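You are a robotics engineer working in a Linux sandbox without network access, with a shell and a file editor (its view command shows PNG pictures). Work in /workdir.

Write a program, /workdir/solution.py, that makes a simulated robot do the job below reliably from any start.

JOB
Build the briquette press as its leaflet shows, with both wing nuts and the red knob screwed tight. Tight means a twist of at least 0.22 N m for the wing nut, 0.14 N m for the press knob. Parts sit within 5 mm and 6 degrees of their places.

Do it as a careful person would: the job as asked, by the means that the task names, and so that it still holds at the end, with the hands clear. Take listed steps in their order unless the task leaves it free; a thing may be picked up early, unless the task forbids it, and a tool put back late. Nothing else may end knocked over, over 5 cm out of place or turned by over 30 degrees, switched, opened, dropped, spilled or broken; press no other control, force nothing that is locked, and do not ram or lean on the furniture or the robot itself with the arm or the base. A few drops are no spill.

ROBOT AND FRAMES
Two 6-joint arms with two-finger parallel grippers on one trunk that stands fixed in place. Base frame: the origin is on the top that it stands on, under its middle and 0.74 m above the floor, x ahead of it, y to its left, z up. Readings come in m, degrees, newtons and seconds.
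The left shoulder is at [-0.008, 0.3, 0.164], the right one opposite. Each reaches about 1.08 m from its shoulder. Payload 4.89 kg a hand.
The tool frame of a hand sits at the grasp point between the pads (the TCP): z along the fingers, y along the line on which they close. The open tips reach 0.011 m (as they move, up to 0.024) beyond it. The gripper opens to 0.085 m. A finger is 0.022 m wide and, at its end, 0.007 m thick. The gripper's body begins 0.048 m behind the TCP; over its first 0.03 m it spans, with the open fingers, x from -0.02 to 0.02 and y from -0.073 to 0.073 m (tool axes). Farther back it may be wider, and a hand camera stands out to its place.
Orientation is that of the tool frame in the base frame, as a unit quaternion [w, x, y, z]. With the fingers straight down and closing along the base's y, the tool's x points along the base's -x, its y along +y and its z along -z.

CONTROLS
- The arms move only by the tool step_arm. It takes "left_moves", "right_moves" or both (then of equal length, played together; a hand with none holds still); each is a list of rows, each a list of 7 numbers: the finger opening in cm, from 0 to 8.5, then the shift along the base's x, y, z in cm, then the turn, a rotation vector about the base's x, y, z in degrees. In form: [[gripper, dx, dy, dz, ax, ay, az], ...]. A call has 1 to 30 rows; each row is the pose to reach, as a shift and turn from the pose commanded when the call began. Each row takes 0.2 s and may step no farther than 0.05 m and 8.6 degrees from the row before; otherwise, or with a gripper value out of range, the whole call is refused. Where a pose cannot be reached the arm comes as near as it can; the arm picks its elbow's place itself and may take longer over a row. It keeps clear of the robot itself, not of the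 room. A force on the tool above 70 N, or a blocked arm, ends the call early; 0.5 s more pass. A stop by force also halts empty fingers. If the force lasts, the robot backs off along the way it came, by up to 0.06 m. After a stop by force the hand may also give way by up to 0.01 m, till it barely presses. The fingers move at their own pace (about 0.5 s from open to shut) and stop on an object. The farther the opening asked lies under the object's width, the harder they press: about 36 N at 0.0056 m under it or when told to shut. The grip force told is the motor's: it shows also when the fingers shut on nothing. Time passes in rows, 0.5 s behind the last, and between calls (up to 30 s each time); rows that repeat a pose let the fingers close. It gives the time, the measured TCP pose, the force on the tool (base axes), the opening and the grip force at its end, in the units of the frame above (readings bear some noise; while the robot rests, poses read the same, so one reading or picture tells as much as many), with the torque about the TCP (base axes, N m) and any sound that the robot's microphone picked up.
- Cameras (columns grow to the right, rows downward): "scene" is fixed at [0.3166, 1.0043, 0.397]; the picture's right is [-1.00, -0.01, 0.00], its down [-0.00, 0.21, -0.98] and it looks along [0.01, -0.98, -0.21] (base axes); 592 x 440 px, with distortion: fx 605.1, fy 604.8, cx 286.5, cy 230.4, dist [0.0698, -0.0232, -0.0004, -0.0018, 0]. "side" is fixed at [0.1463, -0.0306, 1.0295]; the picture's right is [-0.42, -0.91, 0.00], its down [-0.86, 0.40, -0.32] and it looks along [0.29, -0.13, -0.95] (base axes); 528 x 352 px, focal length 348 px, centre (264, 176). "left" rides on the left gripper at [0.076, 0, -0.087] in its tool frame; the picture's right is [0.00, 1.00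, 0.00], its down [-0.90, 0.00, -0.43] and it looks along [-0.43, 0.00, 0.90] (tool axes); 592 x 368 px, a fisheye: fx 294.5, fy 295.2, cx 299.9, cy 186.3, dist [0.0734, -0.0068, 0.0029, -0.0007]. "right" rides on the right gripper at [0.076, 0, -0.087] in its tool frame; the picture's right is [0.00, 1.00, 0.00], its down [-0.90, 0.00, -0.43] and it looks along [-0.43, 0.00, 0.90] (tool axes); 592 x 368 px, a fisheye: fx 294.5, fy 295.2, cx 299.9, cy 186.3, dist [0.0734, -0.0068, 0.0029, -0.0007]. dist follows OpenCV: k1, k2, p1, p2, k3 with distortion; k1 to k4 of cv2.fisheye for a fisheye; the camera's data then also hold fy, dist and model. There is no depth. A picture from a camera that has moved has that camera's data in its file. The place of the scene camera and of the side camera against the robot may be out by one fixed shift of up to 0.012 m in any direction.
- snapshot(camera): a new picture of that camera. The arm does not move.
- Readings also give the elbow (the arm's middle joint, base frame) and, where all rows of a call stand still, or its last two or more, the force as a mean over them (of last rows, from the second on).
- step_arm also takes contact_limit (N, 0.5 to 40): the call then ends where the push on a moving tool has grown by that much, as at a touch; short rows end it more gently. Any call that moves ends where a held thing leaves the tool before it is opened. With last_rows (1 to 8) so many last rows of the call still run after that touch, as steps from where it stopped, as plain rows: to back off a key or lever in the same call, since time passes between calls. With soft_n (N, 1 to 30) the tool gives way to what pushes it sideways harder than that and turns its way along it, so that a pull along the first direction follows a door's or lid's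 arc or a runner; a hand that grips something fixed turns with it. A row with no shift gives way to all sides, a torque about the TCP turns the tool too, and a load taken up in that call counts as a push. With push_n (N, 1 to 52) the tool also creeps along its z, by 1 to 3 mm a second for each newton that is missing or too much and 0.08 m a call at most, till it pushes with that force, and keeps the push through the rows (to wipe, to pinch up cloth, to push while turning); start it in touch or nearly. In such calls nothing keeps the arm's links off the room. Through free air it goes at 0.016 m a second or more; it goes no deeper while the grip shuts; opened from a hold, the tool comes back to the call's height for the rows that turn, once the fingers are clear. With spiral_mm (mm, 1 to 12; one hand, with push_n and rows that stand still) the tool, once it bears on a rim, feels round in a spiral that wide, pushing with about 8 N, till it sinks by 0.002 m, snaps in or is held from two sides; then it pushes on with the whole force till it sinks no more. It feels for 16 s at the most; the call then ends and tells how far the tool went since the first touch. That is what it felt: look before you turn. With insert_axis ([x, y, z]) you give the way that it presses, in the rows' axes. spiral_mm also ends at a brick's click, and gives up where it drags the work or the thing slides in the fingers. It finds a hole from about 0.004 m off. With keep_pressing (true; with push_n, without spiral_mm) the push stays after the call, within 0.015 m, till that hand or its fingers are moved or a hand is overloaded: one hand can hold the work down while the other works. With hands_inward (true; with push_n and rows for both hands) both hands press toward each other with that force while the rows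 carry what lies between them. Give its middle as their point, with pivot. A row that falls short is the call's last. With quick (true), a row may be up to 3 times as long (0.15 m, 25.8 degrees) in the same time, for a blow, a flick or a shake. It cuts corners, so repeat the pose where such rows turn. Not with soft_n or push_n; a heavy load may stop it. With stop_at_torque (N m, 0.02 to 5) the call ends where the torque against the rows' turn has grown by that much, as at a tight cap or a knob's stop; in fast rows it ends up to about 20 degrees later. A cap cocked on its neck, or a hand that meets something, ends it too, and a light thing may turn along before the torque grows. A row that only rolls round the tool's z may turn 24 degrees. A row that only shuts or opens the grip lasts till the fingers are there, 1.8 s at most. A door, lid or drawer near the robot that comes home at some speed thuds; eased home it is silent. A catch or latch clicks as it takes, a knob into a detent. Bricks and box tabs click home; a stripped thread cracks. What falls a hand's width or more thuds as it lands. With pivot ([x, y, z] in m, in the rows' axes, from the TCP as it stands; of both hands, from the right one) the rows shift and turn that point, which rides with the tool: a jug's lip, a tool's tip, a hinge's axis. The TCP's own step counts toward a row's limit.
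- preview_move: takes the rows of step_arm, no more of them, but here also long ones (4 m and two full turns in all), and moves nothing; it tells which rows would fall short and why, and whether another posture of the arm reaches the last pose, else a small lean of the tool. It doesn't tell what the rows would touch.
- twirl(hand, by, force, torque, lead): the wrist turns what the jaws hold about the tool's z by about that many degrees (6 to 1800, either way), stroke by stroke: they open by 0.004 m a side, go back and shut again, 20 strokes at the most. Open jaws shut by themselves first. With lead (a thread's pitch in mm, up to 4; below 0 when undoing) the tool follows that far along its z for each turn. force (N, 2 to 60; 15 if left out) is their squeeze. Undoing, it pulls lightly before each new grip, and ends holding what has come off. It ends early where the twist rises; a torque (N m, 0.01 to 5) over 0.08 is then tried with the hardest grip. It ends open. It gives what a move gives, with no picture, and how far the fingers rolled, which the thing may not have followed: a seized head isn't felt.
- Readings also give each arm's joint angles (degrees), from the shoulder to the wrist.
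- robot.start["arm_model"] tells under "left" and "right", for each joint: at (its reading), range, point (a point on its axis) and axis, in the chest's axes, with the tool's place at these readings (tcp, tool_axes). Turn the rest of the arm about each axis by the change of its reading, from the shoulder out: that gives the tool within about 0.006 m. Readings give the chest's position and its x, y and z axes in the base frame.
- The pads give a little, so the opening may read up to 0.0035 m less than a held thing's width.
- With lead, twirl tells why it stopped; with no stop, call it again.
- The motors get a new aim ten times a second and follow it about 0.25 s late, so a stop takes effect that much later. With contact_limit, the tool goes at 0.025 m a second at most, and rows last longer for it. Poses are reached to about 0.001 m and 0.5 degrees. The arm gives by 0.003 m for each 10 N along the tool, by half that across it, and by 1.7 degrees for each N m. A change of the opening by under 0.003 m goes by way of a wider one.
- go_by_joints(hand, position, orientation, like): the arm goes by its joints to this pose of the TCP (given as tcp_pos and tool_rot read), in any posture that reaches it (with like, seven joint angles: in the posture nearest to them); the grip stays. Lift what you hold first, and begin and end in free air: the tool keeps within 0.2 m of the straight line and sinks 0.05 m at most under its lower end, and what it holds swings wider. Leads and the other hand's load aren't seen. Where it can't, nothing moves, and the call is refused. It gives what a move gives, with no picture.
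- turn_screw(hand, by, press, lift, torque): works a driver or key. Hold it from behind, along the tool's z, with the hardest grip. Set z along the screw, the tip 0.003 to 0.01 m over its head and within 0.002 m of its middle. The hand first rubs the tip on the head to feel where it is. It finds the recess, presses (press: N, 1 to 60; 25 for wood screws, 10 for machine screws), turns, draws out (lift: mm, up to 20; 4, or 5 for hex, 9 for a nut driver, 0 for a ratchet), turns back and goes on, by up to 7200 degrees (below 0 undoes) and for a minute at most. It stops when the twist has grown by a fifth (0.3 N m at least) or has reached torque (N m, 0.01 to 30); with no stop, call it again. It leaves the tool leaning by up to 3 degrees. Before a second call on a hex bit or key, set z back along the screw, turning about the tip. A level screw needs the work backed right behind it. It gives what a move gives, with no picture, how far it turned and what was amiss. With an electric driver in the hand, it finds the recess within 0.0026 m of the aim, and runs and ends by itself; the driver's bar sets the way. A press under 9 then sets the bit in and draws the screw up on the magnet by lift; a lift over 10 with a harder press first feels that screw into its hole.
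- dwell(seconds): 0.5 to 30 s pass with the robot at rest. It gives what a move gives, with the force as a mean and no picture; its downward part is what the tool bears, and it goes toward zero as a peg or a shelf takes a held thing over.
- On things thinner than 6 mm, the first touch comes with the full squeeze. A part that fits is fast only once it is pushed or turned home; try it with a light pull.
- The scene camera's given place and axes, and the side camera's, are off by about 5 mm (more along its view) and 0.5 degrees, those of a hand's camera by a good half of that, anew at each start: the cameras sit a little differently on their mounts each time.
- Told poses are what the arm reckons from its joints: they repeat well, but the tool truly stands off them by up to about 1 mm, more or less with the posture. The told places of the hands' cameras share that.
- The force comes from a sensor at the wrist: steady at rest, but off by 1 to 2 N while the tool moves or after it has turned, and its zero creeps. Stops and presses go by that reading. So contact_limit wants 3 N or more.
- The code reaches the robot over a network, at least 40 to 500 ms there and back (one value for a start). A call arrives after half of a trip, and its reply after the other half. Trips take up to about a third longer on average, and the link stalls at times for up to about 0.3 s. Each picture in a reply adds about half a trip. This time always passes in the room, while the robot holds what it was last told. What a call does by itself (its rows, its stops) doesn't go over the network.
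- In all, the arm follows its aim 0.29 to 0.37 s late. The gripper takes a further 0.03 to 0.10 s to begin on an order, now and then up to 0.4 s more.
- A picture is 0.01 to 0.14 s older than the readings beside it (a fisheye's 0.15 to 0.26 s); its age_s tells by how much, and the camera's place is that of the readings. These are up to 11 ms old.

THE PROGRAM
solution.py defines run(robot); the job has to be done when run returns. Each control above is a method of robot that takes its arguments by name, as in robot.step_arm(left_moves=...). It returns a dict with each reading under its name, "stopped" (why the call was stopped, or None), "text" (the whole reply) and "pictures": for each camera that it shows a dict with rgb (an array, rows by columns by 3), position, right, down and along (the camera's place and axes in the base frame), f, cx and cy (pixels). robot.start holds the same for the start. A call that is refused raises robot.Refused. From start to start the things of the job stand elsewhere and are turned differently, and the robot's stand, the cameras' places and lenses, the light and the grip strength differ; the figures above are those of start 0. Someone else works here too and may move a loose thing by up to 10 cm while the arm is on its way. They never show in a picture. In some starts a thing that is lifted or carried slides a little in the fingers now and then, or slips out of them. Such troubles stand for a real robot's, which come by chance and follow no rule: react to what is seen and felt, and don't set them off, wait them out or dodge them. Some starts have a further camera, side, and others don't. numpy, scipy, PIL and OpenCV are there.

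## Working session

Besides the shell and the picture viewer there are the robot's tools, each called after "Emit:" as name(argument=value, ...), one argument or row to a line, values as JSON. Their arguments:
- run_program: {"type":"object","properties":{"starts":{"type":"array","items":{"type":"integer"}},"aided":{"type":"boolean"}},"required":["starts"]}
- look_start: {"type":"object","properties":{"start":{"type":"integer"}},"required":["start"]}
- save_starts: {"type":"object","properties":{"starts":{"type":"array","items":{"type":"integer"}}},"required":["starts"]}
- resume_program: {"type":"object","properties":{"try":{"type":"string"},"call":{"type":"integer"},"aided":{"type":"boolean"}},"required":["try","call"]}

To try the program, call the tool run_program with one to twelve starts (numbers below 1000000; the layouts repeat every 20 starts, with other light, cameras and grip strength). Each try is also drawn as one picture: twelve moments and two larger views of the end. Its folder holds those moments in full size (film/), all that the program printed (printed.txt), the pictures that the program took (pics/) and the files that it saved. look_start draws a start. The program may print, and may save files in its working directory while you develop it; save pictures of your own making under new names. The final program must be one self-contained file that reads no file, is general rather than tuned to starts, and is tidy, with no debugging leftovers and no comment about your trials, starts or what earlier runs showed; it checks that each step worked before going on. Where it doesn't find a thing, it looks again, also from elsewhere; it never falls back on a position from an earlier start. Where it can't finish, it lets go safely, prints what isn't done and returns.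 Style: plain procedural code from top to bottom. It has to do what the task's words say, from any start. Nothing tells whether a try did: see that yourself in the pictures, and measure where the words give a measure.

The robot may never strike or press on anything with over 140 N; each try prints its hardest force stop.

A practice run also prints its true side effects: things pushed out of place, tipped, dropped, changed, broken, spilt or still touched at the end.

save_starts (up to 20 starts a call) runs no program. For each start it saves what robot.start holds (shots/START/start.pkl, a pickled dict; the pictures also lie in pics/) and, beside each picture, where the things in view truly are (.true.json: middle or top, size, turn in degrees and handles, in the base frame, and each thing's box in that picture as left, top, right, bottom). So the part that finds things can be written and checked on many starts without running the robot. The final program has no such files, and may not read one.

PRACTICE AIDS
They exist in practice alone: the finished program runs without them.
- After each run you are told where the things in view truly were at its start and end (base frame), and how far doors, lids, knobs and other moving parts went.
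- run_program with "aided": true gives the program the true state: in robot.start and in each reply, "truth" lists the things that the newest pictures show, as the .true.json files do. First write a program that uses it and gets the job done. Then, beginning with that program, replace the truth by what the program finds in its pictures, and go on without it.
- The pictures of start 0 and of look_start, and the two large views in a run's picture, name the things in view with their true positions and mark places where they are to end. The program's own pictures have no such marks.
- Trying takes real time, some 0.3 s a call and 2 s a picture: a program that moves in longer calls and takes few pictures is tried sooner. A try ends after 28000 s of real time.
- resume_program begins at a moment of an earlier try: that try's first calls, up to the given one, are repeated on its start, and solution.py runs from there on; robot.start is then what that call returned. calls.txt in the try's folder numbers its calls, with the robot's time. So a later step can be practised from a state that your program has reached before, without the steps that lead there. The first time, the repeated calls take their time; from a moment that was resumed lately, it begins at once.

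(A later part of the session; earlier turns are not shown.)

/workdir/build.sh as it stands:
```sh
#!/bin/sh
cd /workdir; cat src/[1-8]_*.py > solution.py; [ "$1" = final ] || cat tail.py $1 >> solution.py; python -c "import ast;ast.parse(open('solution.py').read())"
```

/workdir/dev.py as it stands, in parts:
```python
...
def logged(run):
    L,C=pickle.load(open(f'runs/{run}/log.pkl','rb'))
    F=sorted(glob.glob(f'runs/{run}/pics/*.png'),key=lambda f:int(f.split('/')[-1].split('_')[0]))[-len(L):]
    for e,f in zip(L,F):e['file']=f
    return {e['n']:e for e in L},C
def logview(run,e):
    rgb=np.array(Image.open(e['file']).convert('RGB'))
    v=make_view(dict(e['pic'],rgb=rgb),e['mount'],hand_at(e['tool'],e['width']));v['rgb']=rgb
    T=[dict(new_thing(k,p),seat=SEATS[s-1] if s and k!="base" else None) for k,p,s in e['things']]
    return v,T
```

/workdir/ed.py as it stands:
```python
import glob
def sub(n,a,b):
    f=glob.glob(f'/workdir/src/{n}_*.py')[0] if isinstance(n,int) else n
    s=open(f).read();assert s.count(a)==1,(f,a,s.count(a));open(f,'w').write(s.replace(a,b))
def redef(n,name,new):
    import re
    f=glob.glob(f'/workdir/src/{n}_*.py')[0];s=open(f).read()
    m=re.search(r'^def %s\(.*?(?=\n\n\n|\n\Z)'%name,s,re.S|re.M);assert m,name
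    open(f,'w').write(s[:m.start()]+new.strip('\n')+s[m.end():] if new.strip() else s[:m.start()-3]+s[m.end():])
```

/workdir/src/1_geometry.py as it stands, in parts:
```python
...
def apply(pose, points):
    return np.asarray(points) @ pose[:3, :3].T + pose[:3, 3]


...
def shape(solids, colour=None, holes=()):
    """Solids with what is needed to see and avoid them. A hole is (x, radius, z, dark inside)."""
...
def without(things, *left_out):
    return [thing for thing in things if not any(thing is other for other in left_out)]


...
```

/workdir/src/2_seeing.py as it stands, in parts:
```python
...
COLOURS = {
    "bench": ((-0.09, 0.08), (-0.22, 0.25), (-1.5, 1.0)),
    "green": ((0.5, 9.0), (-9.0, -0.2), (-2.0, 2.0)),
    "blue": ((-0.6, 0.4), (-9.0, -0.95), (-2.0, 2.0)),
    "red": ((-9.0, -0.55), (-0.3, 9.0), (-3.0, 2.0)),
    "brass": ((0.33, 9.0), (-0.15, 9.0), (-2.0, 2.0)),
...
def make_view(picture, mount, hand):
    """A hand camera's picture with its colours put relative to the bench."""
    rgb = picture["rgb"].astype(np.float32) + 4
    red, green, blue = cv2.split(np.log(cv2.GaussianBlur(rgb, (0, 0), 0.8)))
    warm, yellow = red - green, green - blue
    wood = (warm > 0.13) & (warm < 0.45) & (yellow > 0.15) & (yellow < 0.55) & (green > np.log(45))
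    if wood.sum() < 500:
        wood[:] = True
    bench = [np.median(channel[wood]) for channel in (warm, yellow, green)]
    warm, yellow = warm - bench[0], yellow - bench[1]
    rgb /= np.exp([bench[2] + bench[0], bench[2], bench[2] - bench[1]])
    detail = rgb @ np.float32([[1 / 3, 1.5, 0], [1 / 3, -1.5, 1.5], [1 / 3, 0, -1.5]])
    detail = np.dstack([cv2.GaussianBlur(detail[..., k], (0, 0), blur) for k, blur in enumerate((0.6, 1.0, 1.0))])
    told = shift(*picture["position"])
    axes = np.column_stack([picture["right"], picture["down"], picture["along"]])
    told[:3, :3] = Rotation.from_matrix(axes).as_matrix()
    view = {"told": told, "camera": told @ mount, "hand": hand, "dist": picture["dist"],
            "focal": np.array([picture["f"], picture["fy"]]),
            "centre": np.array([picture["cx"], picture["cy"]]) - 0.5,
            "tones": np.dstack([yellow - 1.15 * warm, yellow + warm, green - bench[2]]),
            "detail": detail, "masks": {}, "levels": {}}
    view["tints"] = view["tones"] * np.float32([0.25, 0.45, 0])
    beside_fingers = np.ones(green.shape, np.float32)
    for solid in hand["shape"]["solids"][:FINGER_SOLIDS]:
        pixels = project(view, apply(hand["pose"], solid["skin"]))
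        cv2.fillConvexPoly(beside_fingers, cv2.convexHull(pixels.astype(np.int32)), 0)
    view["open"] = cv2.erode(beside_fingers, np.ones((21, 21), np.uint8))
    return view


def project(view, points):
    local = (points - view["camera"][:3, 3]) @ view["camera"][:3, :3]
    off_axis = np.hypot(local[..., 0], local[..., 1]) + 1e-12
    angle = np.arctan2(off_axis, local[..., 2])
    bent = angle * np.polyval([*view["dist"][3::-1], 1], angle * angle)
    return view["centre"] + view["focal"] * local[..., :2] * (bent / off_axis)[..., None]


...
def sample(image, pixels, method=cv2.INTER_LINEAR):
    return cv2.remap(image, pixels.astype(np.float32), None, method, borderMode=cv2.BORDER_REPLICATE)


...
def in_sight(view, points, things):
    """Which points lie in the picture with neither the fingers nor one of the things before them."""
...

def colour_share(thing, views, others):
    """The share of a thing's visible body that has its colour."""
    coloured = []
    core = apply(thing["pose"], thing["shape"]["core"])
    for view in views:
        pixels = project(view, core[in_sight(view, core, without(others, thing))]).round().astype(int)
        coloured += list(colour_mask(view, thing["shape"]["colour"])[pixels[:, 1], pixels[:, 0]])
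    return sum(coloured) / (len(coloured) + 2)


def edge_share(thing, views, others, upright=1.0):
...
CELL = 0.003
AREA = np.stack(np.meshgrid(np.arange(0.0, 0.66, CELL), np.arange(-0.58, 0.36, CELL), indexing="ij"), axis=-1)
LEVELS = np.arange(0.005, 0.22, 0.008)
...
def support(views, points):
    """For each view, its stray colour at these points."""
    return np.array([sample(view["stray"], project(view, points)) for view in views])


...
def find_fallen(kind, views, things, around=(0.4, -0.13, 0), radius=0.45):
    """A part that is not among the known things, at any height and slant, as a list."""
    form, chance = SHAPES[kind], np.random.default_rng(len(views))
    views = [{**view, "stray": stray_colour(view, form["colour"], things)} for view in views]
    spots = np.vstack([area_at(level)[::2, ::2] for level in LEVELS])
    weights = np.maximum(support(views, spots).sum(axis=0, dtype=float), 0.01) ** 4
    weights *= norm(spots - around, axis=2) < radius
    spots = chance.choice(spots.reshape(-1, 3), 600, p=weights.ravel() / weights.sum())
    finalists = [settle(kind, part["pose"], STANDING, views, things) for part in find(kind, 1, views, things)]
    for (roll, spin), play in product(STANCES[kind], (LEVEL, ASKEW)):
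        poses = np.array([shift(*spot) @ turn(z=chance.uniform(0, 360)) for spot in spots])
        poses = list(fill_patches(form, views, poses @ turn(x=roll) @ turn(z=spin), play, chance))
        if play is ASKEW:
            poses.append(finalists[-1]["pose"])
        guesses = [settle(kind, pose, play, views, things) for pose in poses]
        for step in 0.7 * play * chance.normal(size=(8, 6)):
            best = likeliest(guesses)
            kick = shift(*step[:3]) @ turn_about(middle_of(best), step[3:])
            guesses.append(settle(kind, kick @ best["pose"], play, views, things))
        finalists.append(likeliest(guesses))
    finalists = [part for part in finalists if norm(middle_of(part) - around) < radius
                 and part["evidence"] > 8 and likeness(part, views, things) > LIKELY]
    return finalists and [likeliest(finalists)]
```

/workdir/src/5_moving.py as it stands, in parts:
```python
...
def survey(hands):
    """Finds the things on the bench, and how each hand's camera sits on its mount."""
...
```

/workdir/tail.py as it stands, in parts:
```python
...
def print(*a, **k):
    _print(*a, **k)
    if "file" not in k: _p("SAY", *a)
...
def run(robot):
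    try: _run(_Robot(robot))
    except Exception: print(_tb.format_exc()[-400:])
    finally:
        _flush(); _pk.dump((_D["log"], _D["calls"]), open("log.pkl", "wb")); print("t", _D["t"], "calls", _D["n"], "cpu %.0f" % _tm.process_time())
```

Emit:
run_program(
  starts=[61,62,63,64,66,69,70,71,72,74,76,77],
  aided=true,
)

```text
start 61: the program ran to its end; ended at 1214 s after 542 calls; force stops 0; side effects: none; picture: runs/028_start61/film.png
truly, at the start (base frame, m): press base middle [0.386, -0.132, 0.054], turned -97.0 degrees; core pin middle [0.536, 0.097, 0.055], turned -110.0 degrees; ejector disc middle [0.273, 0.066, 0.008], turned -100.0 degrees; press pipe middle [0.332, 0.149, 0.038], turned -79.0 degrees; hollow plunger middle [0.501, -0.257, 0.056], turned -87.0 degrees; core pin middle [0.521, 0.055, 0.055], turned -110.0 degrees; ejector disc middle [0.215, 0.114, 0.008], turned -97.0 degrees; press pipe middle [0.43, 0.081, 0.038], turned -79.0 degrees; hollow plunger middle [0.33, -0.323, 0.056], turned -84.0 degrees; core pin middle [0.506, 0.014, 0.055], turned -110.0 degrees; ejector disc middle [0.34, 0.047, 0.008], turned -101.0 degrees; press pipe middle [0.425, 0.159, 0.038], turned -55.0 degrees; hollow plunger middle [0.408, -0.398, 0.056], turned -81.0 degrees; guide plate middle [0.257, -0.138, 0.017], turned -83.0 degrees; press bar middle [0.52, -0.131, 0.016], turned -95.0 degrees; wing nut middle [0.155, -0.315, 0.013], turned -48.0 degrees
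truly, at the end (base frame, m): press base middle [0.386, -0.132, 0.054], turned -96.0 degrees; core pin middle [0.393, -0.069, 0.054], turned -116.0 degrees; ejector disc middle [0.386, -0.132, 0.032], turned -148.0 degrees; press pipe middle [0.386, -0.132, 0.062], turned -106.0 degrees; hollow plunger middle [0.392, -0.068, 0.096], turned -81.0 degrees; core pin middle [0.386, -0.132, 0.054], turned -117.0 degrees; ejector disc middle [0.393, -0.069, 0.032], turned -123.0 degrees; press pipe middle [0.379, -0.195, 0.062], turned -105.0 degrees; hollow plunger middle [0.386, -0.132, 0.096], turned -40.0 degrees; core pin middle [0.379, -0.196, 0.054], turned -127.0 degrees; ejector disc middle [0.379, -0.196, 0.032], turned -152.0 degrees; press pipe middle [0.393, -0.068, 0.062], turned -76.0 degrees; hollow plunger middle [0.381, -0.196, 0.096], turned -44.0 degrees; guide plate middle [0.386, -0.132, 0.094], turned -97.0 degrees; press bar middle [0.385, -0.132, 0.156], turned -95.0 degrees; wing nut middle [0.398, -0.019, 0.112], turned 4.0 degrees
Trouble with a disc: it left the fingers.
Trouble with a nut: the fingers did not close on it.
The press is built, with both wing nuts and the knob tight.
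t 1214.4 calls 542 cpu 196

start 62: the simulator could not run this start; take another

start 63: the program ran to its end; ended at 1234 s after 503 calls; force stops 0; side effects: none; picture: runs/028_start63/film.png
truly, at the start (base frame, m): press base middle [0.379, -0.154, 0.054], turned -96.0 degrees; core pin middle [0.512, 0.094, 0.055], turned -91.0 degrees; ejector disc middle [0.137, -0.02, 0.008], turned -69.0 degrees; press pipe middle [0.348, 0.135, 0.038], turned -71.0 degrees; hollow plunger middle [0.5, -0.298, 0.056], turned -92.0 degrees; core pin middle [0.511, 0.05, 0.055], turned -91.0 degrees; ejector disc middle [0.159, 0.116, 0.008], turned -122.0 degrees; press pipe middle [0.422, 0.05, 0.038], turned -64.0 degrees; hollow plunger middle [0.393, -0.441, 0.056], turned -90.0 degrees; core pin middle [0.51, 0.006, 0.055], turned -91.0 degrees; ejector disc middle [0.313, 0.051, 0.008], turned -89.0 degrees; press pipe middle [0.45, 0.17, 0.038], turned -75.0 degrees; hollow plunger middle [0.457, -0.363, 0.056], turned -90.0 degrees; guide plate middle [0.226, -0.158, 0.017], turned -84.0 degrees; press bar middle [0.515, -0.17, 0.016], turned -109.0 degrees; wing nut middle [0.221, -0.34, 0.013], turned -77.0 degrees
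truly, at the end (base frame, m): press base middle [0.379, -0.154, 0.054], turned -96.0 degrees; core pin middle [0.385, -0.091, 0.054], turned -96.0 degrees; ejector disc middle [0.379, -0.154, 0.032], turned -114.0 degrees; press pipe middle [0.379, -0.154, 0.062], turned -106.0 degrees; hollow plunger middle [0.385, -0.09, 0.096], turned -136.0 degrees; core pin middle [0.378, -0.154, 0.054], turned -106.0 degrees; ejector disc middle [0.386, -0.09, 0.032], turned -160.0 degrees; press pipe middle [0.373, -0.218, 0.062], turned -90.0 degrees; hollow plunger middle [0.374, -0.218, 0.096], turned -59.0 degrees; core pin middle [0.373, -0.218, 0.054], turned -107.0 degrees; ejector disc middle [0.372, -0.218, 0.032], turned -98.0 degrees; press pipe middle [0.386, -0.09, 0.062], turned -97.0 degrees; hollow plunger middle [0.379, -0.154, 0.096], turned -98.0 degrees; guide plate middle [0.379, -0.154, 0.094], turned -96.0 degrees; press bar middle [0.38, -0.154, 0.156], turned -95.0 degrees; wing nut middle [0.391, -0.041, 0.112], turned -54.0 degrees
Trouble with a disc: the fingers did not close on it.
The press is built, with both wing nuts and the knob tight.
t 1233.9 calls 503 cpu 127

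start 64: the program ran to its end; ended at 1100 s after 491 calls; force stops 0; side effects: none; picture: runs/028_start64/film.png
truly, at the start (base frame, m): press base middle [0.385, -0.164, 0.054], turned -101.0 degrees; core pin middle [0.536, 0.173, 0.055], turned -96.0 degrees; ejector disc middle [0.226, 0.053, 0.008], turned -69.0 degrees; press pipe middle [0.353, 0.17, 0.038], turned -81.0 degrees; hollow plunger middle [0.441, -0.358, 0.056], turned -83.0 degrees; core pin middle [0.531, 0.13, 0.055], turned -96.0 degrees; ejector disc middle [0.287, 0.188, 0.008], turned -68.0 degrees; press pipe middle [0.393, 0.064, 0.038], turned -64.0 degrees; hollow plunger middle [0.386, -0.455, 0.056], turned -100.0 degrees; core pin middle [0.526, 0.086, 0.055], turned -96.0 degrees; ejector disc middle [0.317, 0.063, 0.008], turned -72.0 degrees; press pipe middle [0.425, 0.168, 0.038], turned -84.0 degrees; hollow plunger middle [0.453, -0.445, 0.056], turned -113.0 degrees; guide plate middle [0.222, -0.129, 0.017], turned -79.0 degrees; press bar middle [0.505, -0.067, 0.016], turned -92.0 degrees; wing nut middle [0.282, -0.345, 0.013], turned -45.0 degrees
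truly, at the end (base frame, m): press base middle [0.385, -0.164, 0.054], turned -101.0 degrees; core pin middle [0.397, -0.101, 0.054], turned -110.0 degrees; ejector disc middle [0.386, -0.164, 0.032], turned -112.0 degrees; press pipe middle [0.386, -0.164, 0.062], turned -120.0 degrees; hollow plunger middle [0.398, -0.1, 0.096], turned -90.0 degrees; core pin middle [0.385, -0.164, 0.054], turned -111.0 degrees; ejector disc middle [0.398, -0.101, 0.032], turned -121.0 degrees; press pipe middle [0.374, -0.227, 0.062], turned -95.0 degrees; hollow plunger middle [0.374, -0.227, 0.096], turned -45.0 degrees; core pin middle [0.373, -0.227, 0.054], turned -120.0 degrees; ejector disc middle [0.373, -0.227, 0.032], turned -132.0 degrees; press pipe middle [0.398, -0.1, 0.062], turned -117.0 degrees; hollow plunger middle [0.386, -0.164, 0.096], turned -113.0 degrees; guide plate middle [0.386, -0.164, 0.094], turned -101.0 degrees; press bar middle [0.386, -0.163, 0.156], turned -102.0 degrees; wing nut middle [0.406, -0.052, 0.112], turned -41.0 degrees
The press is built, with both wing nuts and the knob tight.
t 1100.3 calls 491 cpu 107

start 66: the simulator could not run this start; take another

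start 69: the simulator could not run this start; take another

start 70: the program ran to its end; ended at 1092 s after 535 calls; force stops 0; side effects: none; picture: runs/028_start70/film.png
truly, at the start (base frame, m): press base middle [0.386, -0.161, 0.054], turned -97.0 degrees; core pin middle [0.503, 0.079, 0.055], turned -84.0 degrees; ejector disc middle [0.138, -0.079, 0.008], turned -121.0 degrees; press pipe middle [0.319, 0.175, 0.038], turned -96.0 degrees; hollow plunger middle [0.401, -0.357, 0.056], turned -99.0 degrees; core pin middle [0.507, 0.035, 0.055], turned -84.0 degrees; ejector disc middle [0.247, 0.078, 0.008], turned -59.0 degrees; press pipe middle [0.429, 0.022, 0.038], turned -104.0 degrees; hollow plunger middle [0.313, -0.45, 0.056], turned -98.0 degrees; core pin middle [0.512, -0.009, 0.055], turned -84.0 degrees; ejector disc middle [0.309, 0.043, 0.008], turned -75.0 degrees; press pipe middle [0.409, 0.13, 0.038], turned -108.0 degrees; hollow plunger middle [0.523, -0.424, 0.056], turned -89.0 degrees; guide plate middle [0.231, -0.15, 0.017], turned -99.0 degrees; press bar middle [0.503, -0.229, 0.016], turned -92.0 degrees; wing nut middle [0.169, -0.333, 0.013], turned -77.0 degrees
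truly, at the end (base frame, m): press base middle [0.387, -0.162, 0.054], turned -97.0 degrees; core pin middle [0.395, -0.098, 0.054], turned -86.0 degrees; press pipe middle [0.387, -0.162, 0.062], turned -132.0 degrees; hollow plunger middle [0.395, -0.098, 0.096], turned -99.0 degrees; core pin middle [0.387, -0.162, 0.054], turned -98.0 degrees; ejector disc middle [0.395, -0.098, 0.032], turned -91.0 degrees; press pipe middle [0.378, -0.225, 0.062], turned -111.0 degrees; hollow plunger middle [0.378, -0.225, 0.096], turned -7.0 degrees; core pin middle [0.378, -0.225, 0.054], turned -97.0 degrees; ejector disc middle [0.378, -0.225, 0.032], turned -81.0 degrees; press pipe middle [0.396, -0.098, 0.062], turned -127.0 degrees; hollow plunger middle [0.386, -0.162, 0.096], turned -96.0 degrees; guide plate middle [0.387, -0.161, 0.094], turned -97.0 degrees; press bar middle [0.387, -0.161, 0.156], turned -99.0 degrees; wing nut middle [0.372, -0.275, 0.112], turned -73.0 degrees; wing nut middle [0.401, -0.049, 0.112], turned -75.0 degrees
Trouble with a pipe: a part is not where it was seen before.
The press is built, with both wing nuts and the knob tight.
t 1091.8 calls 535 cpu 137

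start 71: the program ran to its end; ended at 1104 s after 492 calls; force stops 0; side effects: none; picture: runs/028_start71/film.png
truly, at the start (base frame, m): press base middle [0.358, -0.143, 0.054], turned -89.0 degrees; core pin middle [0.526, 0.155, 0.055], turned -112.0 degrees; ejector disc middle [0.158, -0.043, 0.008], turned -108.0 degrees; press pipe middle [0.325, 0.119, 0.038], turned -78.0 degrees; hollow plunger middle [0.482, -0.295, 0.056], turned -71.0 degrees; core pin middle [0.51, 0.114, 0.055], turned -112.0 degrees; ejector disc middle [0.232, 0.008, 0.008], turned -78.0 degrees; press pipe middle [0.394, 0.039, 0.038], turned -74.0 degrees; hollow plunger middle [0.379, -0.439, 0.056], turned -65.0 degrees; core pin middle [0.493, 0.073, 0.055], turned -112.0 degrees; ejector disc middle [0.408, 0.102, 0.008], turned -106.0 degrees; press pipe middle [0.39, 0.171, 0.038], turned -97.0 degrees; hollow plunger middle [0.509, -0.399, 0.056], turned -119.0 degrees; guide plate middle [0.256, -0.169, 0.017], turned -91.0 degrees; press bar middle [0.495, -0.14, 0.016], turned -73.0 degrees; wing nut middle [0.171, -0.309, 0.013], turned -37.0 degrees
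truly, at the end (base frame, m): press base middle [0.357, -0.143, 0.054], turned -89.0 degrees; core pin middle [0.357, -0.079, 0.054], turned -118.0 degrees; ejector disc middle [0.358, -0.144, 0.032], turned -140.0 degrees; press pipe middle [0.358, -0.144, 0.062], turned -107.0 degrees; hollow plunger middle [0.357, -0.079, 0.096], turned -71.0 degrees; core pin middle [0.358, -0.143, 0.054], turned -129.0 degrees; ejector disc middle [0.359, -0.208, 0.032], turned -78.0 degrees; press pipe middle [0.358, -0.207, 0.062], turned -102.0 degrees; hollow plunger middle [0.359, -0.207, 0.096], turned 24.0 degrees; core pin middle [0.358, -0.207, 0.054], turned -129.0 degrees; ejector disc middle [0.358, -0.079, 0.032], turned -128.0 degrees; press pipe middle [0.358, -0.078, 0.062], turned -118.0 degrees; hollow plunger middle [0.357, -0.144, 0.096], turned -118.0 degrees; guide plate middle [0.358, -0.142, 0.094], turned -89.0 degrees; press bar middle [0.358, -0.143, 0.156], turned -90.0 degrees; wing nut middle [0.359, -0.257, 0.112], turned -66.0 degrees
The press is built, with both wing nuts and the knob tight.
t 1103.6 calls 492 cpu 117

start 72: the program ran to its end; ended at 1180 s after 501 calls; force stops 0; side effects: none; picture: runs/028_start72/film.png
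truly, at the start (base frame, m): press base middle [0.395, -0.11, 0.054], turned -89.0 degrees; core pin middle [0.524, 0.146, 0.055], turned -96.0 degrees; ejector disc middle [0.259, 0.07, 0.008], turned -95.0 degrees; press pipe middle [0.35, 0.131, 0.038], turned -105.0 degrees; hollow plunger middle [0.414, -0.319, 0.056], turned -99.0 degrees; core pin middle [0.52, 0.102, 0.055], turned -96.0 degrees; ejector disc middle [0.247, 0.16, 0.008], turned -83.0 degrees; press pipe middle [0.451, 0.093, 0.038], turned -93.0 degrees; hollow plunger middle [0.402, -0.415, 0.056], turned -60.0 degrees; core pin middle [0.515, 0.058, 0.055], turned -96.0 degrees; ejector disc middle [0.369, 0.065, 0.008], turned -90.0 degrees; press pipe middle [0.418, 0.158, 0.038], turned -94.0 degrees; hollow plunger middle [0.504, -0.417, 0.056], turned -82.0 degrees; guide plate middle [0.261, -0.119, 0.017], turned -100.0 degrees; press bar middle [0.513, -0.224, 0.016], turned -76.0 degrees; wing nut middle [0.143, -0.306, 0.013], turned -99.0 degrees
truly, at the end (base frame, m): press base middle [0.395, -0.111, 0.054], turned -89.0 degrees; core pin middle [0.394, -0.046, 0.054], turned -98.0 degrees; ejector disc middle [0.395, -0.111, 0.032], turned -123.0 degrees; press pipe middle [0.395, -0.111, 0.062], turned -135.0 degrees; hollow plunger middle [0.393, -0.047, 0.096], turned -71.0 degrees; core pin middle [0.395, -0.111, 0.054], turned -109.0 degrees; ejector disc middle [0.394, -0.046, 0.032], turned -113.0 degrees; press pipe middle [0.396, -0.175, 0.062], turned -94.0 degrees; hollow plunger middle [0.395, -0.11, 0.096], turned -49.0 degrees; core pin middle [0.397, -0.175, 0.054], turned -109.0 degrees; ejector disc middle [0.396, -0.175, 0.032], turned -109.0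 degrees; press pipe middle [0.395, -0.047, 0.062], turned -113.0 degrees; hollow plunger middle [0.398, -0.175, 0.096], turned 6.0 degrees; guide plate middle [0.395, -0.112, 0.094], turned -89.0 degrees; press bar middle [0.395, -0.111, 0.156], turned -88.0 degrees; wing nut middle [0.398, -0.225, 0.112], turned -85.0 degrees
Trouble with a pipe: a part is not where it was seen before.
The press is built, with both wing nuts and the knob tight.
t 1180.1 calls 501 cpu 119

start 74: the program ran to its end; ended at 1052 s after 486 calls; force stops 0; side effects: none; picture: runs/028_start74/film.png
truly, at the start (base frame, m): press base middle [0.399, -0.112, 0.054], turned -91.0 degrees; core pin middle [0.513, 0.095, 0.055], turned -108.0 degrees; ejector disc middle [0.185, 0.062, 0.008], turned -97.0 degrees; press pipe middle [0.337, 0.162, 0.038], turned -80.0 degrees; hollow plunger middle [0.32, -0.228, 0.056], turned -86.0 degrees; core pin middle [0.5, 0.053, 0.055], turned -108.0 degrees; ejector disc middle [0.241, 0.148, 0.008], turned -87.0 degrees; press pipe middle [0.412, 0.085, 0.038], turned -99.0 degrees; hollow plunger middle [0.487, -0.307, 0.056], turned -64.0 degrees; core pin middle [0.487, 0.012, 0.055], turned -108.0 degrees; ejector disc middle [0.3, 0.097, 0.008], turned -84.0 degrees; press pipe middle [0.459, 0.17, 0.038], turned -83.0 degrees; hollow plunger middle [0.407, -0.401, 0.056], turned -53.0 degrees; guide plate middle [0.222, -0.143, 0.017], turned -93.0 degrees; press bar middle [0.514, -0.13, 0.016], turned -83.0 degrees; wing nut middle [0.275, -0.355, 0.013], turned -88.0 degrees
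truly, at the end (base frame, m): press base middle [0.398, -0.112, 0.054], turned -91.0 degrees; core pin middle [0.399, -0.048, 0.054], turned -112.0 degrees; ejector disc middle [0.399, -0.112, 0.032], turned -136.0 degrees; press pipe middle [0.398, -0.112, 0.062], turned -110.0 degrees; hollow plunger middle [0.399, -0.048, 0.096], turned -93.0 degrees; core pin middle [0.398, -0.112, 0.054], turned -110.0 degrees; ejector disc middle [0.4, -0.048, 0.032], turned -120.0 degrees; press pipe middle [0.397, -0.176, 0.062], turned -99.0 degrees; hollow plunger middle [0.398, -0.112, 0.096], turned -95.0 degrees; core pin middle [0.398, -0.176, 0.054], turned -121.0 degrees; ejector disc middle [0.397, -0.176, 0.032], turned -97.0 degrees; press pipe middle [0.4, -0.048, 0.062], turned -95.0 degrees; hollow plunger middle [0.399, -0.176, 0.096], turned -5.0 degrees; guide plate middle [0.399, -0.112, 0.094], turned -91.0 degrees; press bar middle [0.398, -0.112, 0.156], turned -90.0 degrees; wing nut middle [0.4, 0.002, 0.112], turned -70.0 degrees
The press is built, with both wing nuts and the knob tight.
t 1052.0 calls 486 cpu 109

start 76: the simulator could not run this start; take another

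start 77: the program ran to its end; ended at 1199 s after 499 calls; force stops 0; side effects: none; picture: runs/028_start77/film.png
truly, at the start (base frame, m): press base middle [0.398, -0.129, 0.054], turned -84.0 degrees; core pin middle [0.539, 0.095, 0.055], turned -109.0 degrees; ejector disc middle [0.26, 0.049, 0.008], turned -98.0 degrees; press pipe middle [0.312, 0.115, 0.038], turned -94.0 degrees; hollow plunger middle [0.494, -0.313, 0.056], turned -109.0 degrees; core pin middle [0.525, 0.054, 0.055], turned -109.0 degrees; ejector disc middle [0.2, 0.074, 0.008], turned -67.0 degrees; press pipe middle [0.421, 0.08, 0.038], turned -65.0 degrees; hollow plunger middle [0.396, -0.399, 0.056], turned -76.0 degrees; core pin middle [0.511, 0.012, 0.055], turned -109.0 degrees; ejector disc middle [0.325, 0.059, 0.008], turned -90.0 degrees; press pipe middle [0.358, 0.186, 0.038], turned -93.0 degrees; hollow plunger middle [0.451, -0.457, 0.056], turned -95.0 degrees; guide plate middle [0.224, -0.12, 0.017], turned -120.0 degrees; press bar middle [0.505, -0.138, 0.016], turned -91.0 degrees; wing nut middle [0.18, -0.314, 0.013], turned -44.0 degrees
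truly, at the end (base frame, m): press base middle [0.398, -0.129, 0.054], turned -84.0 degrees; core pin middle [0.391, -0.065, 0.054], turned -114.0 degrees; ejector disc middle [0.398, -0.128, 0.032], turned -131.0 degrees; press pipe middle [0.397, -0.129, 0.062], turned -128.0 degrees; hollow plunger middle [0.391, -0.065, 0.096], turned -75.0 degrees; core pin middle [0.398, -0.129, 0.054], turned -114.0 degrees; ejector disc middle [0.392, -0.065, 0.032], turned -101.0 degrees; press pipe middle [0.404, -0.193, 0.062], turned -61.0 degrees; hollow plunger middle [0.397, -0.129, 0.096], turned -30.0 degrees; core pin middle [0.404, -0.192, 0.054], turned -124.0 degrees; ejector disc middle [0.404, -0.193, 0.032], turned -121.0 degrees; press pipe middle [0.392, -0.065, 0.062], turned -116.0 degrees; hollow plunger middle [0.404, -0.193, 0.096], turned -32.0 degrees; guide plate middle [0.398, -0.129, 0.094], turned -84.0 degrees; press bar middle [0.398, -0.129, 0.156], turned -85.0 degrees; wing nut middle [0.41, -0.242, 0.112], turned -93.0 degrees
The press is built, with both wing nuts and the knob tight.
t 1198.8 calls 499 cpu 118
```

```bash
cd /workdir; ls runs | grep 028; for s in 62 66 69 76; do ls runs/028_start$s 2>&1 | head -5; done; free -m; df -h /workdir | tail -1; du -sh runs; ls runs | cut -d_ -f1 | uniq -c | tr '\n' ' '
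```

```text
028_start61
028_start62
028_start63
028_start64
028_start66
028_start69
028_start70
028_start71
028_start72
028_start74
028_start76
028_start77
log.txt
pics
printed.txt
solution.py
pics
printed.txt
solution.py
log.txt
pics
printed.txt
solution.py
pics
printed.txt
solution.py
               total        used        free      shared  buff/cache   available
Mem:            3984         368        3524          13         323        3616
Swap:              0           0           0
/dev/vda        252G  5.1G   77G   7% /
2.7G	runs
      1 002       1 003       1 004       1 005       1 006       1 007      12 008       1 009       1 010       1 011       4 012       4 013       4 014       4 015       2 016       6 017       6 018       6 019       6 020       6 021       6 022       6 023       1 024       1 025       1 026       6 027      12 028 
```

```bash
cd /workdir; for s in 61 63; do echo == $s; grep -B5 -A4 "SAY Trouble" runs/028_start$s/log.txt | cut -c1-170; done
```

```text
== 61
[93 162] PICK r disc [273.  67.   8.] tilt 0 lean 0 cost 7.7 w 36 -> [ 386. -132.   41.] 0/0
[95 169]   seen 1.16 [0.4 0.1 0.  0.  0.  0. ] truth-est [-0.1 -0.9 -0.1] tilt 0
[97 174]   down -0.3  [-0.7, -0.3, -0.3]
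[98 177] picked True w 36.0
[99 180]    ! step_arm stopped in row 10 (right hand): the held thing left the tool {}
[99 180] SAY Trouble with a disc: it left the fingers.
[107 198]   base True 1.10 [-0.1  0.4  0. ]
[107 198]   seated 3 NO 0.00
[107 198]   seated 3 NO 0.00
[107 198]   fallen disc 3 cpu 4 [296.  25.   8.] tilt 0 e 52 lk 1.24 truth-est [ 0.5 -1.1 -0.1] tilt 0
--
[215 441]   base True 0.00 [ 0.  0. -0.]
[215 441]   seated 1 1.22 [ 0.6 -0.2  0.   0.   0.  -0.1] truth-est [ 0.3 -0.6  0. ] tilt 0
[217 441] PICK r nut [ 335. -438.   13.] tilt 0 lean 10 cost 6.7 w 18 -> [ 192. -172.   13.] 0/10
[219 455]   seen 1.34 [-0.8 -0.2  0.   0.   0.   0.7] truth-est [-180.7  123.6   -0.1] tilt 0
[221 461]   down -0.2  [-0.4, -0.5, 0.4]
[222 462] SAY Trouble with a nut: the fingers did not close on it.
[230 482]   base True 1.05 [ 0.3 -0.3 -0.1]
[230 482]   seated 3 NO 0.00
[230 482]   seated 3 NO 0.00
[230 482]   fallen nut 3 cpu 12 [ 363. -387.   13.] tilt 0 e 51 lk 1.21 truth-est [-208.5   71.8   -0. ] tilt 0
== 63
[91 187]   base True 1.15 [ 0.  -0.1  0. ]
[91 187]   seated 1 1.12 [-0.3 -0.3  0.   0.   0.   0. ] truth-est [-1.1  0.6 -0.1] tilt 0
[93 187] PICK r disc [137. -20.   8.] tilt 0 lean 0 cost 8.6 w 36 -> [ 380. -155.   41.] 0/0
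[95 194]   seen 1.19 [ 0.2 -0.2  0.   0.   0.  -0. ] truth-est [-0.6  0.6 -0.1] tilt 0
[97 201]   down -0.3  [-0.9, -0.1, -0.2]
[98 203] SAY Trouble with a disc: the fingers did not close on it.
[107 229]   base True 1.08 [-0.1  0.2 -0. ]
[107 229]   seated 3 NO 0.00
[107 229]   seated 3 NO 0.00
[107 229]   fallen disc 3 cpu 4 [120. -87.   8.] tilt 0 e 49 lk 1.23 truth-est [-0.1  0.2 -0.1] tilt 0
```

```bash
cd /workdir; for s in 62 66 69 76; do echo == $s; ls -la --time-style=full-iso runs/028_start$s | cut -c24-; ls runs/028_start$s/pics | wc -l; ls -lt --time-style=full-iso runs/028_start$s/pics | sed -n 2p | cut -c24-; cat runs/028_start$s/printed.txt; tail -3 runs/028_start$s/log.txt 2>/dev/null; done; dmesg 2>/dev/null | grep -i -E "oom|killed" | tail
```

```text
== 62

ent  4096 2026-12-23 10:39:37.470293620 +0000 .
ent  4096 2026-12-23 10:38:11.370297487 +0000 ..
ent  4096 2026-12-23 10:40:32.858291133 +0000 .link
ent   174 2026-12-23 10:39:46.494293215 +0000 log.txt
ent  4096 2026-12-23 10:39:57.014292743 +0000 pics
ent     0 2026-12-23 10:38:07.942297641 +0000 printed.txt
ent 96144 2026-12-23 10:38:07.593912200 +0000 solution.py
40
t    274 1970-01-01 00:00:00.000000000 +0000 000_left.json
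[32 64] survey 22 [-2.4  0.9 -0.6  0.  -0.2  0.2] [ 0.   1.8  1.6 -0.1 -0.1  0. ] 
[34 64] PICK r pin [503.  64.  55.] tilt 0 lean 0 cost 2.9 w 10 -> [ 374. -174.   54.] 0/0
== 66

ent  4096 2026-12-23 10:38:10.818297512 +0000 .
ent  4096 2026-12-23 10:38:11.370297487 +0000 ..
ent  4096 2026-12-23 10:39:29.722293968 +0000 .link
ent  4096 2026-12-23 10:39:29.717364076 +0000 pics
ent     0 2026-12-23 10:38:10.654297519 +0000 printed.txt
ent 96144 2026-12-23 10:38:10.311113725 +0000 solution.py
38
t    272 1970-01-01 00:00:00.000000000 +0000 000_left.json
== 69

ent  4096 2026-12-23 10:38:06.830297691 +0000 .
ent  4096 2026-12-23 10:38:11.370297487 +0000 ..
ent  4096 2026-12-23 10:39:46.478293216 +0000 .link
ent  2267 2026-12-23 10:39:47.174293185 +0000 log.txt
ent  4096 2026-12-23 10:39:46.418293219 +0000 pics
ent     0 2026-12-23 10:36:48.158252583 +0000 printed.txt
ent 96144 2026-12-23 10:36:47.658301246 +0000 solution.py
62
t    273 1970-01-01 00:00:00.000000000 +0000 000_left.json
[88 146]   down -0.4  [0.0, -0.2, -0.5]
[91 149]   base True 1.15 [ 0.2 -0.5 -0. ]
[91 149]   seated 1 1.06 [-0.7 -0.1  0.   0.   0.   0. ] truth-est [-0.7  1.3 -0.1] tilt 0
== 76

ent  4096 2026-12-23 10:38:10.426297529 +0000 .
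ent  4096 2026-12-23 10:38:11.370297487 +0000 ..
ent  4096 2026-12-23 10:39:30.210293946 +0000 .link
ent  4096 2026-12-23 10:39:30.201778712 +0000 pics
ent     0 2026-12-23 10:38:10.291747473 +0000 printed.txt
ent 96144 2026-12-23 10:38:09.948048246 +0000 solution.py
38
t    275 1970-01-01 00:00:00.000000000 +0000 000_left.json
```

```bash
cd /workdir; cat > t_mem.py <<'E'
from dev import *
import dev,resource
run=sys.argv[1];L,C=logged(run);ns=iter(sorted(L))
def look_from(hand,outlooks,things):
    V=[logview(run,L[next(ns)])[0] for _ in outlooks]
    return V
dev.look_from=look_from;dev.call_in=lambda *a:None
print('base MB',resource.getrusage(0).ru_maxrss//1024);H=[{},{}];t0=time.process_time()
T=survey(H);print(len(T),'cpu %.1f'%(time.process_time()-t0),'MB',resource.getrusage(0).ru_maxrss//1024)
ref=L[sorted(L)[15]]['things']
print('max diff to logged mm',max(min(norm((p-t['pose'])[:3,3]) for k,p,s in ref if k==t['kind']) for t in T if t['kind'] not in('clutter','pin'))*1000, len(T[-1]['shape']['skin']))
E
OMP_NUM_THREADS=1 python t_mem.py 028_start61; grep -n '"levels"\|levels=\|"masks"\|colour_mask\|colour_votes\|tints' src/*.py
```

```text
base MB 99
22 cpu 10.4 MB 420
max diff to logged mm 0.0 3652
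src/2_seeing.py:43:            "detail": detail, "masks": {}, "levels": {}}
src/2_seeing.py:44:    view["tints"] = view["tones"] * np.float32([0.25, 0.45, 0])
src/2_seeing.py:70:def colour_mask(view, colour):
src/2_seeing.py:71:    if colour not in view["masks"]:
src/2_seeing.py:73:        view["masks"][colour] = ((view["tones"] > low) & (view["tones"] < high)).all(axis=2).astype(np.float32)
src/2_seeing.py:74:    return view["masks"][colour]
src/2_seeing.py:138:    image = view["tints" if thing["kind"] == "pin" and abs(thing["pose"][2, 2]) < 0.9 else "detail"]
src/2_seeing.py:244:        coloured += list(colour_mask(view, thing["shape"]["colour"])[pixels[:, 1], pixels[:, 0]])
src/2_seeing.py:277:def colour_votes(views, colour, height):
src/2_seeing.py:281:        if height not in view["levels"]:
src/2_seeing.py:283:            view["levels"][height] = pixels, in_frame(view, pixels) & (sample(view["open"], pixels) > 0.5)
src/2_seeing.py:284:        pixels, valid = view["levels"][height]
src/2_seeing.py:285:        votes, voters = votes + valid * sample(colour_mask(view, colour), pixels), voters + valid
src/2_seeing.py:296:    votes = [colour_votes(views, form["colour"], level) ** 2 for level in levels]
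src/2_seeing.py:345:    paper = (colour_votes(views, "white", 0.068) > 0.55).astype(np.uint8)
src/2_seeing.py:358:    covered = cv2.morphologyEx((colour_votes(views, "bench", LEVELS[0]) < 0.1).astype(np.uint8),
src/2_seeing.py:384:    mask = colour_mask(view, colour)
src/5_moving.py:220:            view.update(camera=view["told"], levels={})
```

```bash
cd /workdir; python - <<'E'
from ed import *
sub(2,'''            "tones": np.dstack([yellow - 1.15 * warm, yellow + warm, green - bench[2]]),
            "detail": detail, "masks": {}, "levels": {}}
    view["tints"] = view["tones"] * np.float32([0.25, 0.45, 0])
''','''            "tones": np.dstack([yellow - 1.15 * warm, yellow + warm, green - bench[2]]), "detail": detail}
''')
sub(2,'''    view["open"] = cv2.erode(beside_fingers, np.ones((21, 21), np.uint8))
''','''    view["open"] = np.pad(cv2.erode(beside_fingers, np.ones((21, 21), np.uint8))[3:-3, 3:-3], 3)
''')
redef(2,'colour_mask','''
def colour_mask(tones, colour):
    low, high = np.array(COLOURS[colour]).T
    return cv2.inRange(tones, low, high).astype(np.float32) / 255
''')
sub(2,'''    image = view["tints" if thing["kind"] == "pin" and abs(thing["pose"][2, 2]) < 0.9 else "detail"]
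    profiles = np.mean([sample(image, lines + k * aside, cv2.INTER_CUBIC) for k in (-1.2, 0, 1.2)], axis=0)
''','''    gleams = thing["kind"] == "pin" and abs(thing["pose"][2, 2]) < 0.9
    image, scale = (view["tones"], [0.25, 0.45, 0]) if gleams else (view["detail"], 1)
    profiles = np.mean([sample(image, lines + k * aside, cv2.INTER_CUBIC) for k in (-1.2, 0, 1.2)], axis=0) * scale
''')
redef(2,'colour_share','''
def colour_share(thing, views, others):
    """The share of a thing's visible body that has its colour."""
    coloured = []
    core = apply(thing["pose"], thing["shape"]["core"])
    for view in views:
        tones = sample(view["tones"], project(view, core[None]), cv2.INTER_NEAREST)
        coloured += list(colour_mask(tones, thing["shape"]["colour"])[0, in_sight(view, core, without(others, thing))])
    return sum(coloured) / (len(coloured) + 2)
''')
redef(2,'colour_votes','''
def area_pixels(view, height):
    """Where the cells of the area show at this height; every third is projected and the rest filled in."""
    return cv2.resize(project(view, area_at(height, 3)).astype(np.float32), None, fx=3, fy=3)


def colour_votes(views, colour, *heights):
    """For each height and each cell of the area, the share of the views that see this colour there."""
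    counts = np.zeros((len(heights), *AREA.shape), np.float32)
    for view in views:
        ballot = np.dstack([view["open"] * colour_mask(view["tones"], colour), view["open"]])
        for count, height in zip(counts, heights):
            count += sample(ballot, area_pixels(view, height))
    return counts[..., 0] / (counts[..., 1] + 0.3)
''')
redef(2,'area_at','''
def area_at(height, every=1):
    cells = AREA[every // 2::every, every // 2::every]
    return np.dstack([cells, np.full(cells.shape[:2], height)])
''')
sub(2,'''AREA = np.stack(np.meshgrid(np.arange(0.0, 0.66, CELL), np.arange(-0.58, 0.36, CELL), indexing="ij"), axis=-1)''',
'''AREA = [0, -0.58] + CELL * np.dstack(np.mgrid[:222, :315])''')
sub(2,'''    votes = [colour_votes(views, form["colour"], level) ** 2 for level in levels]''','''    votes = colour_votes(views, form["colour"], *levels) ** 2''')
sub(2,'''(colour_votes(views, "white", 0.068) > 0.55)''','''(colour_votes(views, "white", 0.068)[0] > 0.55)''')
sub(2,'''(colour_votes(views, "bench", LEVELS[0]) < 0.1)''','''(colour_votes(views, "bench", LEVELS[0])[0] < 0.1)''')
sub(2,'''    mask = colour_mask(view, colour)''','''    mask = colour_mask(view["tones"], colour)''')
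sub(2,'''area_at(level)[::2, ::2] for level''','''area_at(level, 2) for level''')
sub(5,'''            view.update(camera=view["told"], levels={})''','''            view["camera"] = view["told"]''')
E
export OMP_NUM_THREADS=1; for s in 61 63 64 70; do python t_mem.py 028_start$s | tr '\n' ' '; echo; done > v/o1.txt 2>&1 &  for s in 71 72 74 77; do python t_mem.py 028_start$s| tr '\n' ' '; echo; done; wait; cat v/o1.txt
```

```text
base MB 98 22 cpu 8.1 MB 246 max diff to logged mm 7.541399820839304e-13 3690 
base MB 99 22 cpu 8.7 MB 246 max diff to logged mm 7.850462293418876e-13 3582 
base MB 98 22 cpu 10.0 MB 246 max diff to logged mm 8.345155887641791e-13 3840 
base MB 99 22 cpu 9.1 MB 246 max diff to logged mm 7.771561172376096e-13 3408 
base MB 100 22 cpu 8.3 MB 247 max diff to logged mm 7.791361360319881e-13 3710 
base MB 99 22 cpu 9.6 MB 245 max diff to logged mm 6.961062950497062e-13 3838 
base MB 98 22 cpu 9.0 MB 246 max diff to logged mm 8.049116928532385e-13 3242 
base MB 99 22 cpu 9.1 MB 247 max diff to logged mm 1.0778315928076987e-12 3602 
```

```bash
cd /workdir; python - <<'E'
from ed import *
sub(2,'''    spots = np.vstack([area_at(level, 2) for level in LEVELS])
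    weights = np.maximum(support(views, spots).sum(axis=0, dtype=float), 0.01) ** 4
    weights *= norm(spots - around, axis=2) < radius
''','''    spots = np.array([area_at(level, 2) for level in LEVELS])
    weights = np.maximum([support(views, layer).sum(axis=0, dtype=float) for layer in spots], 0.01) ** 4
    weights *= norm(spots - around, axis=3) < radius
''')
sub('tail.py','''"cpu %.0f" % _tm.process_time())
''','''"cpu %.0f" % _tm.process_time(), "MB", __import__("resource").getrusage(0).ru_maxrss // 1024)
''')
E
OMP_NUM_THREADS=1 python t_replay.py 027_start42:nut:460,462,464,466; ./build.sh; (setsid nohup sh -c 'for i in $(seq 1 200); do free -m | sed -n 2p; sleep 10; done' > v/mem.txt 2>&1 &)
```

```text
027_start42:nut:460,462,464,466 cpu 6 [ 482. -255.    9.] t89|shift R7/10 w22>[ 144. -148.]t90|shift R40/50 w42>[ 144. -124.]t0|FIT R0/0 c5.0
```

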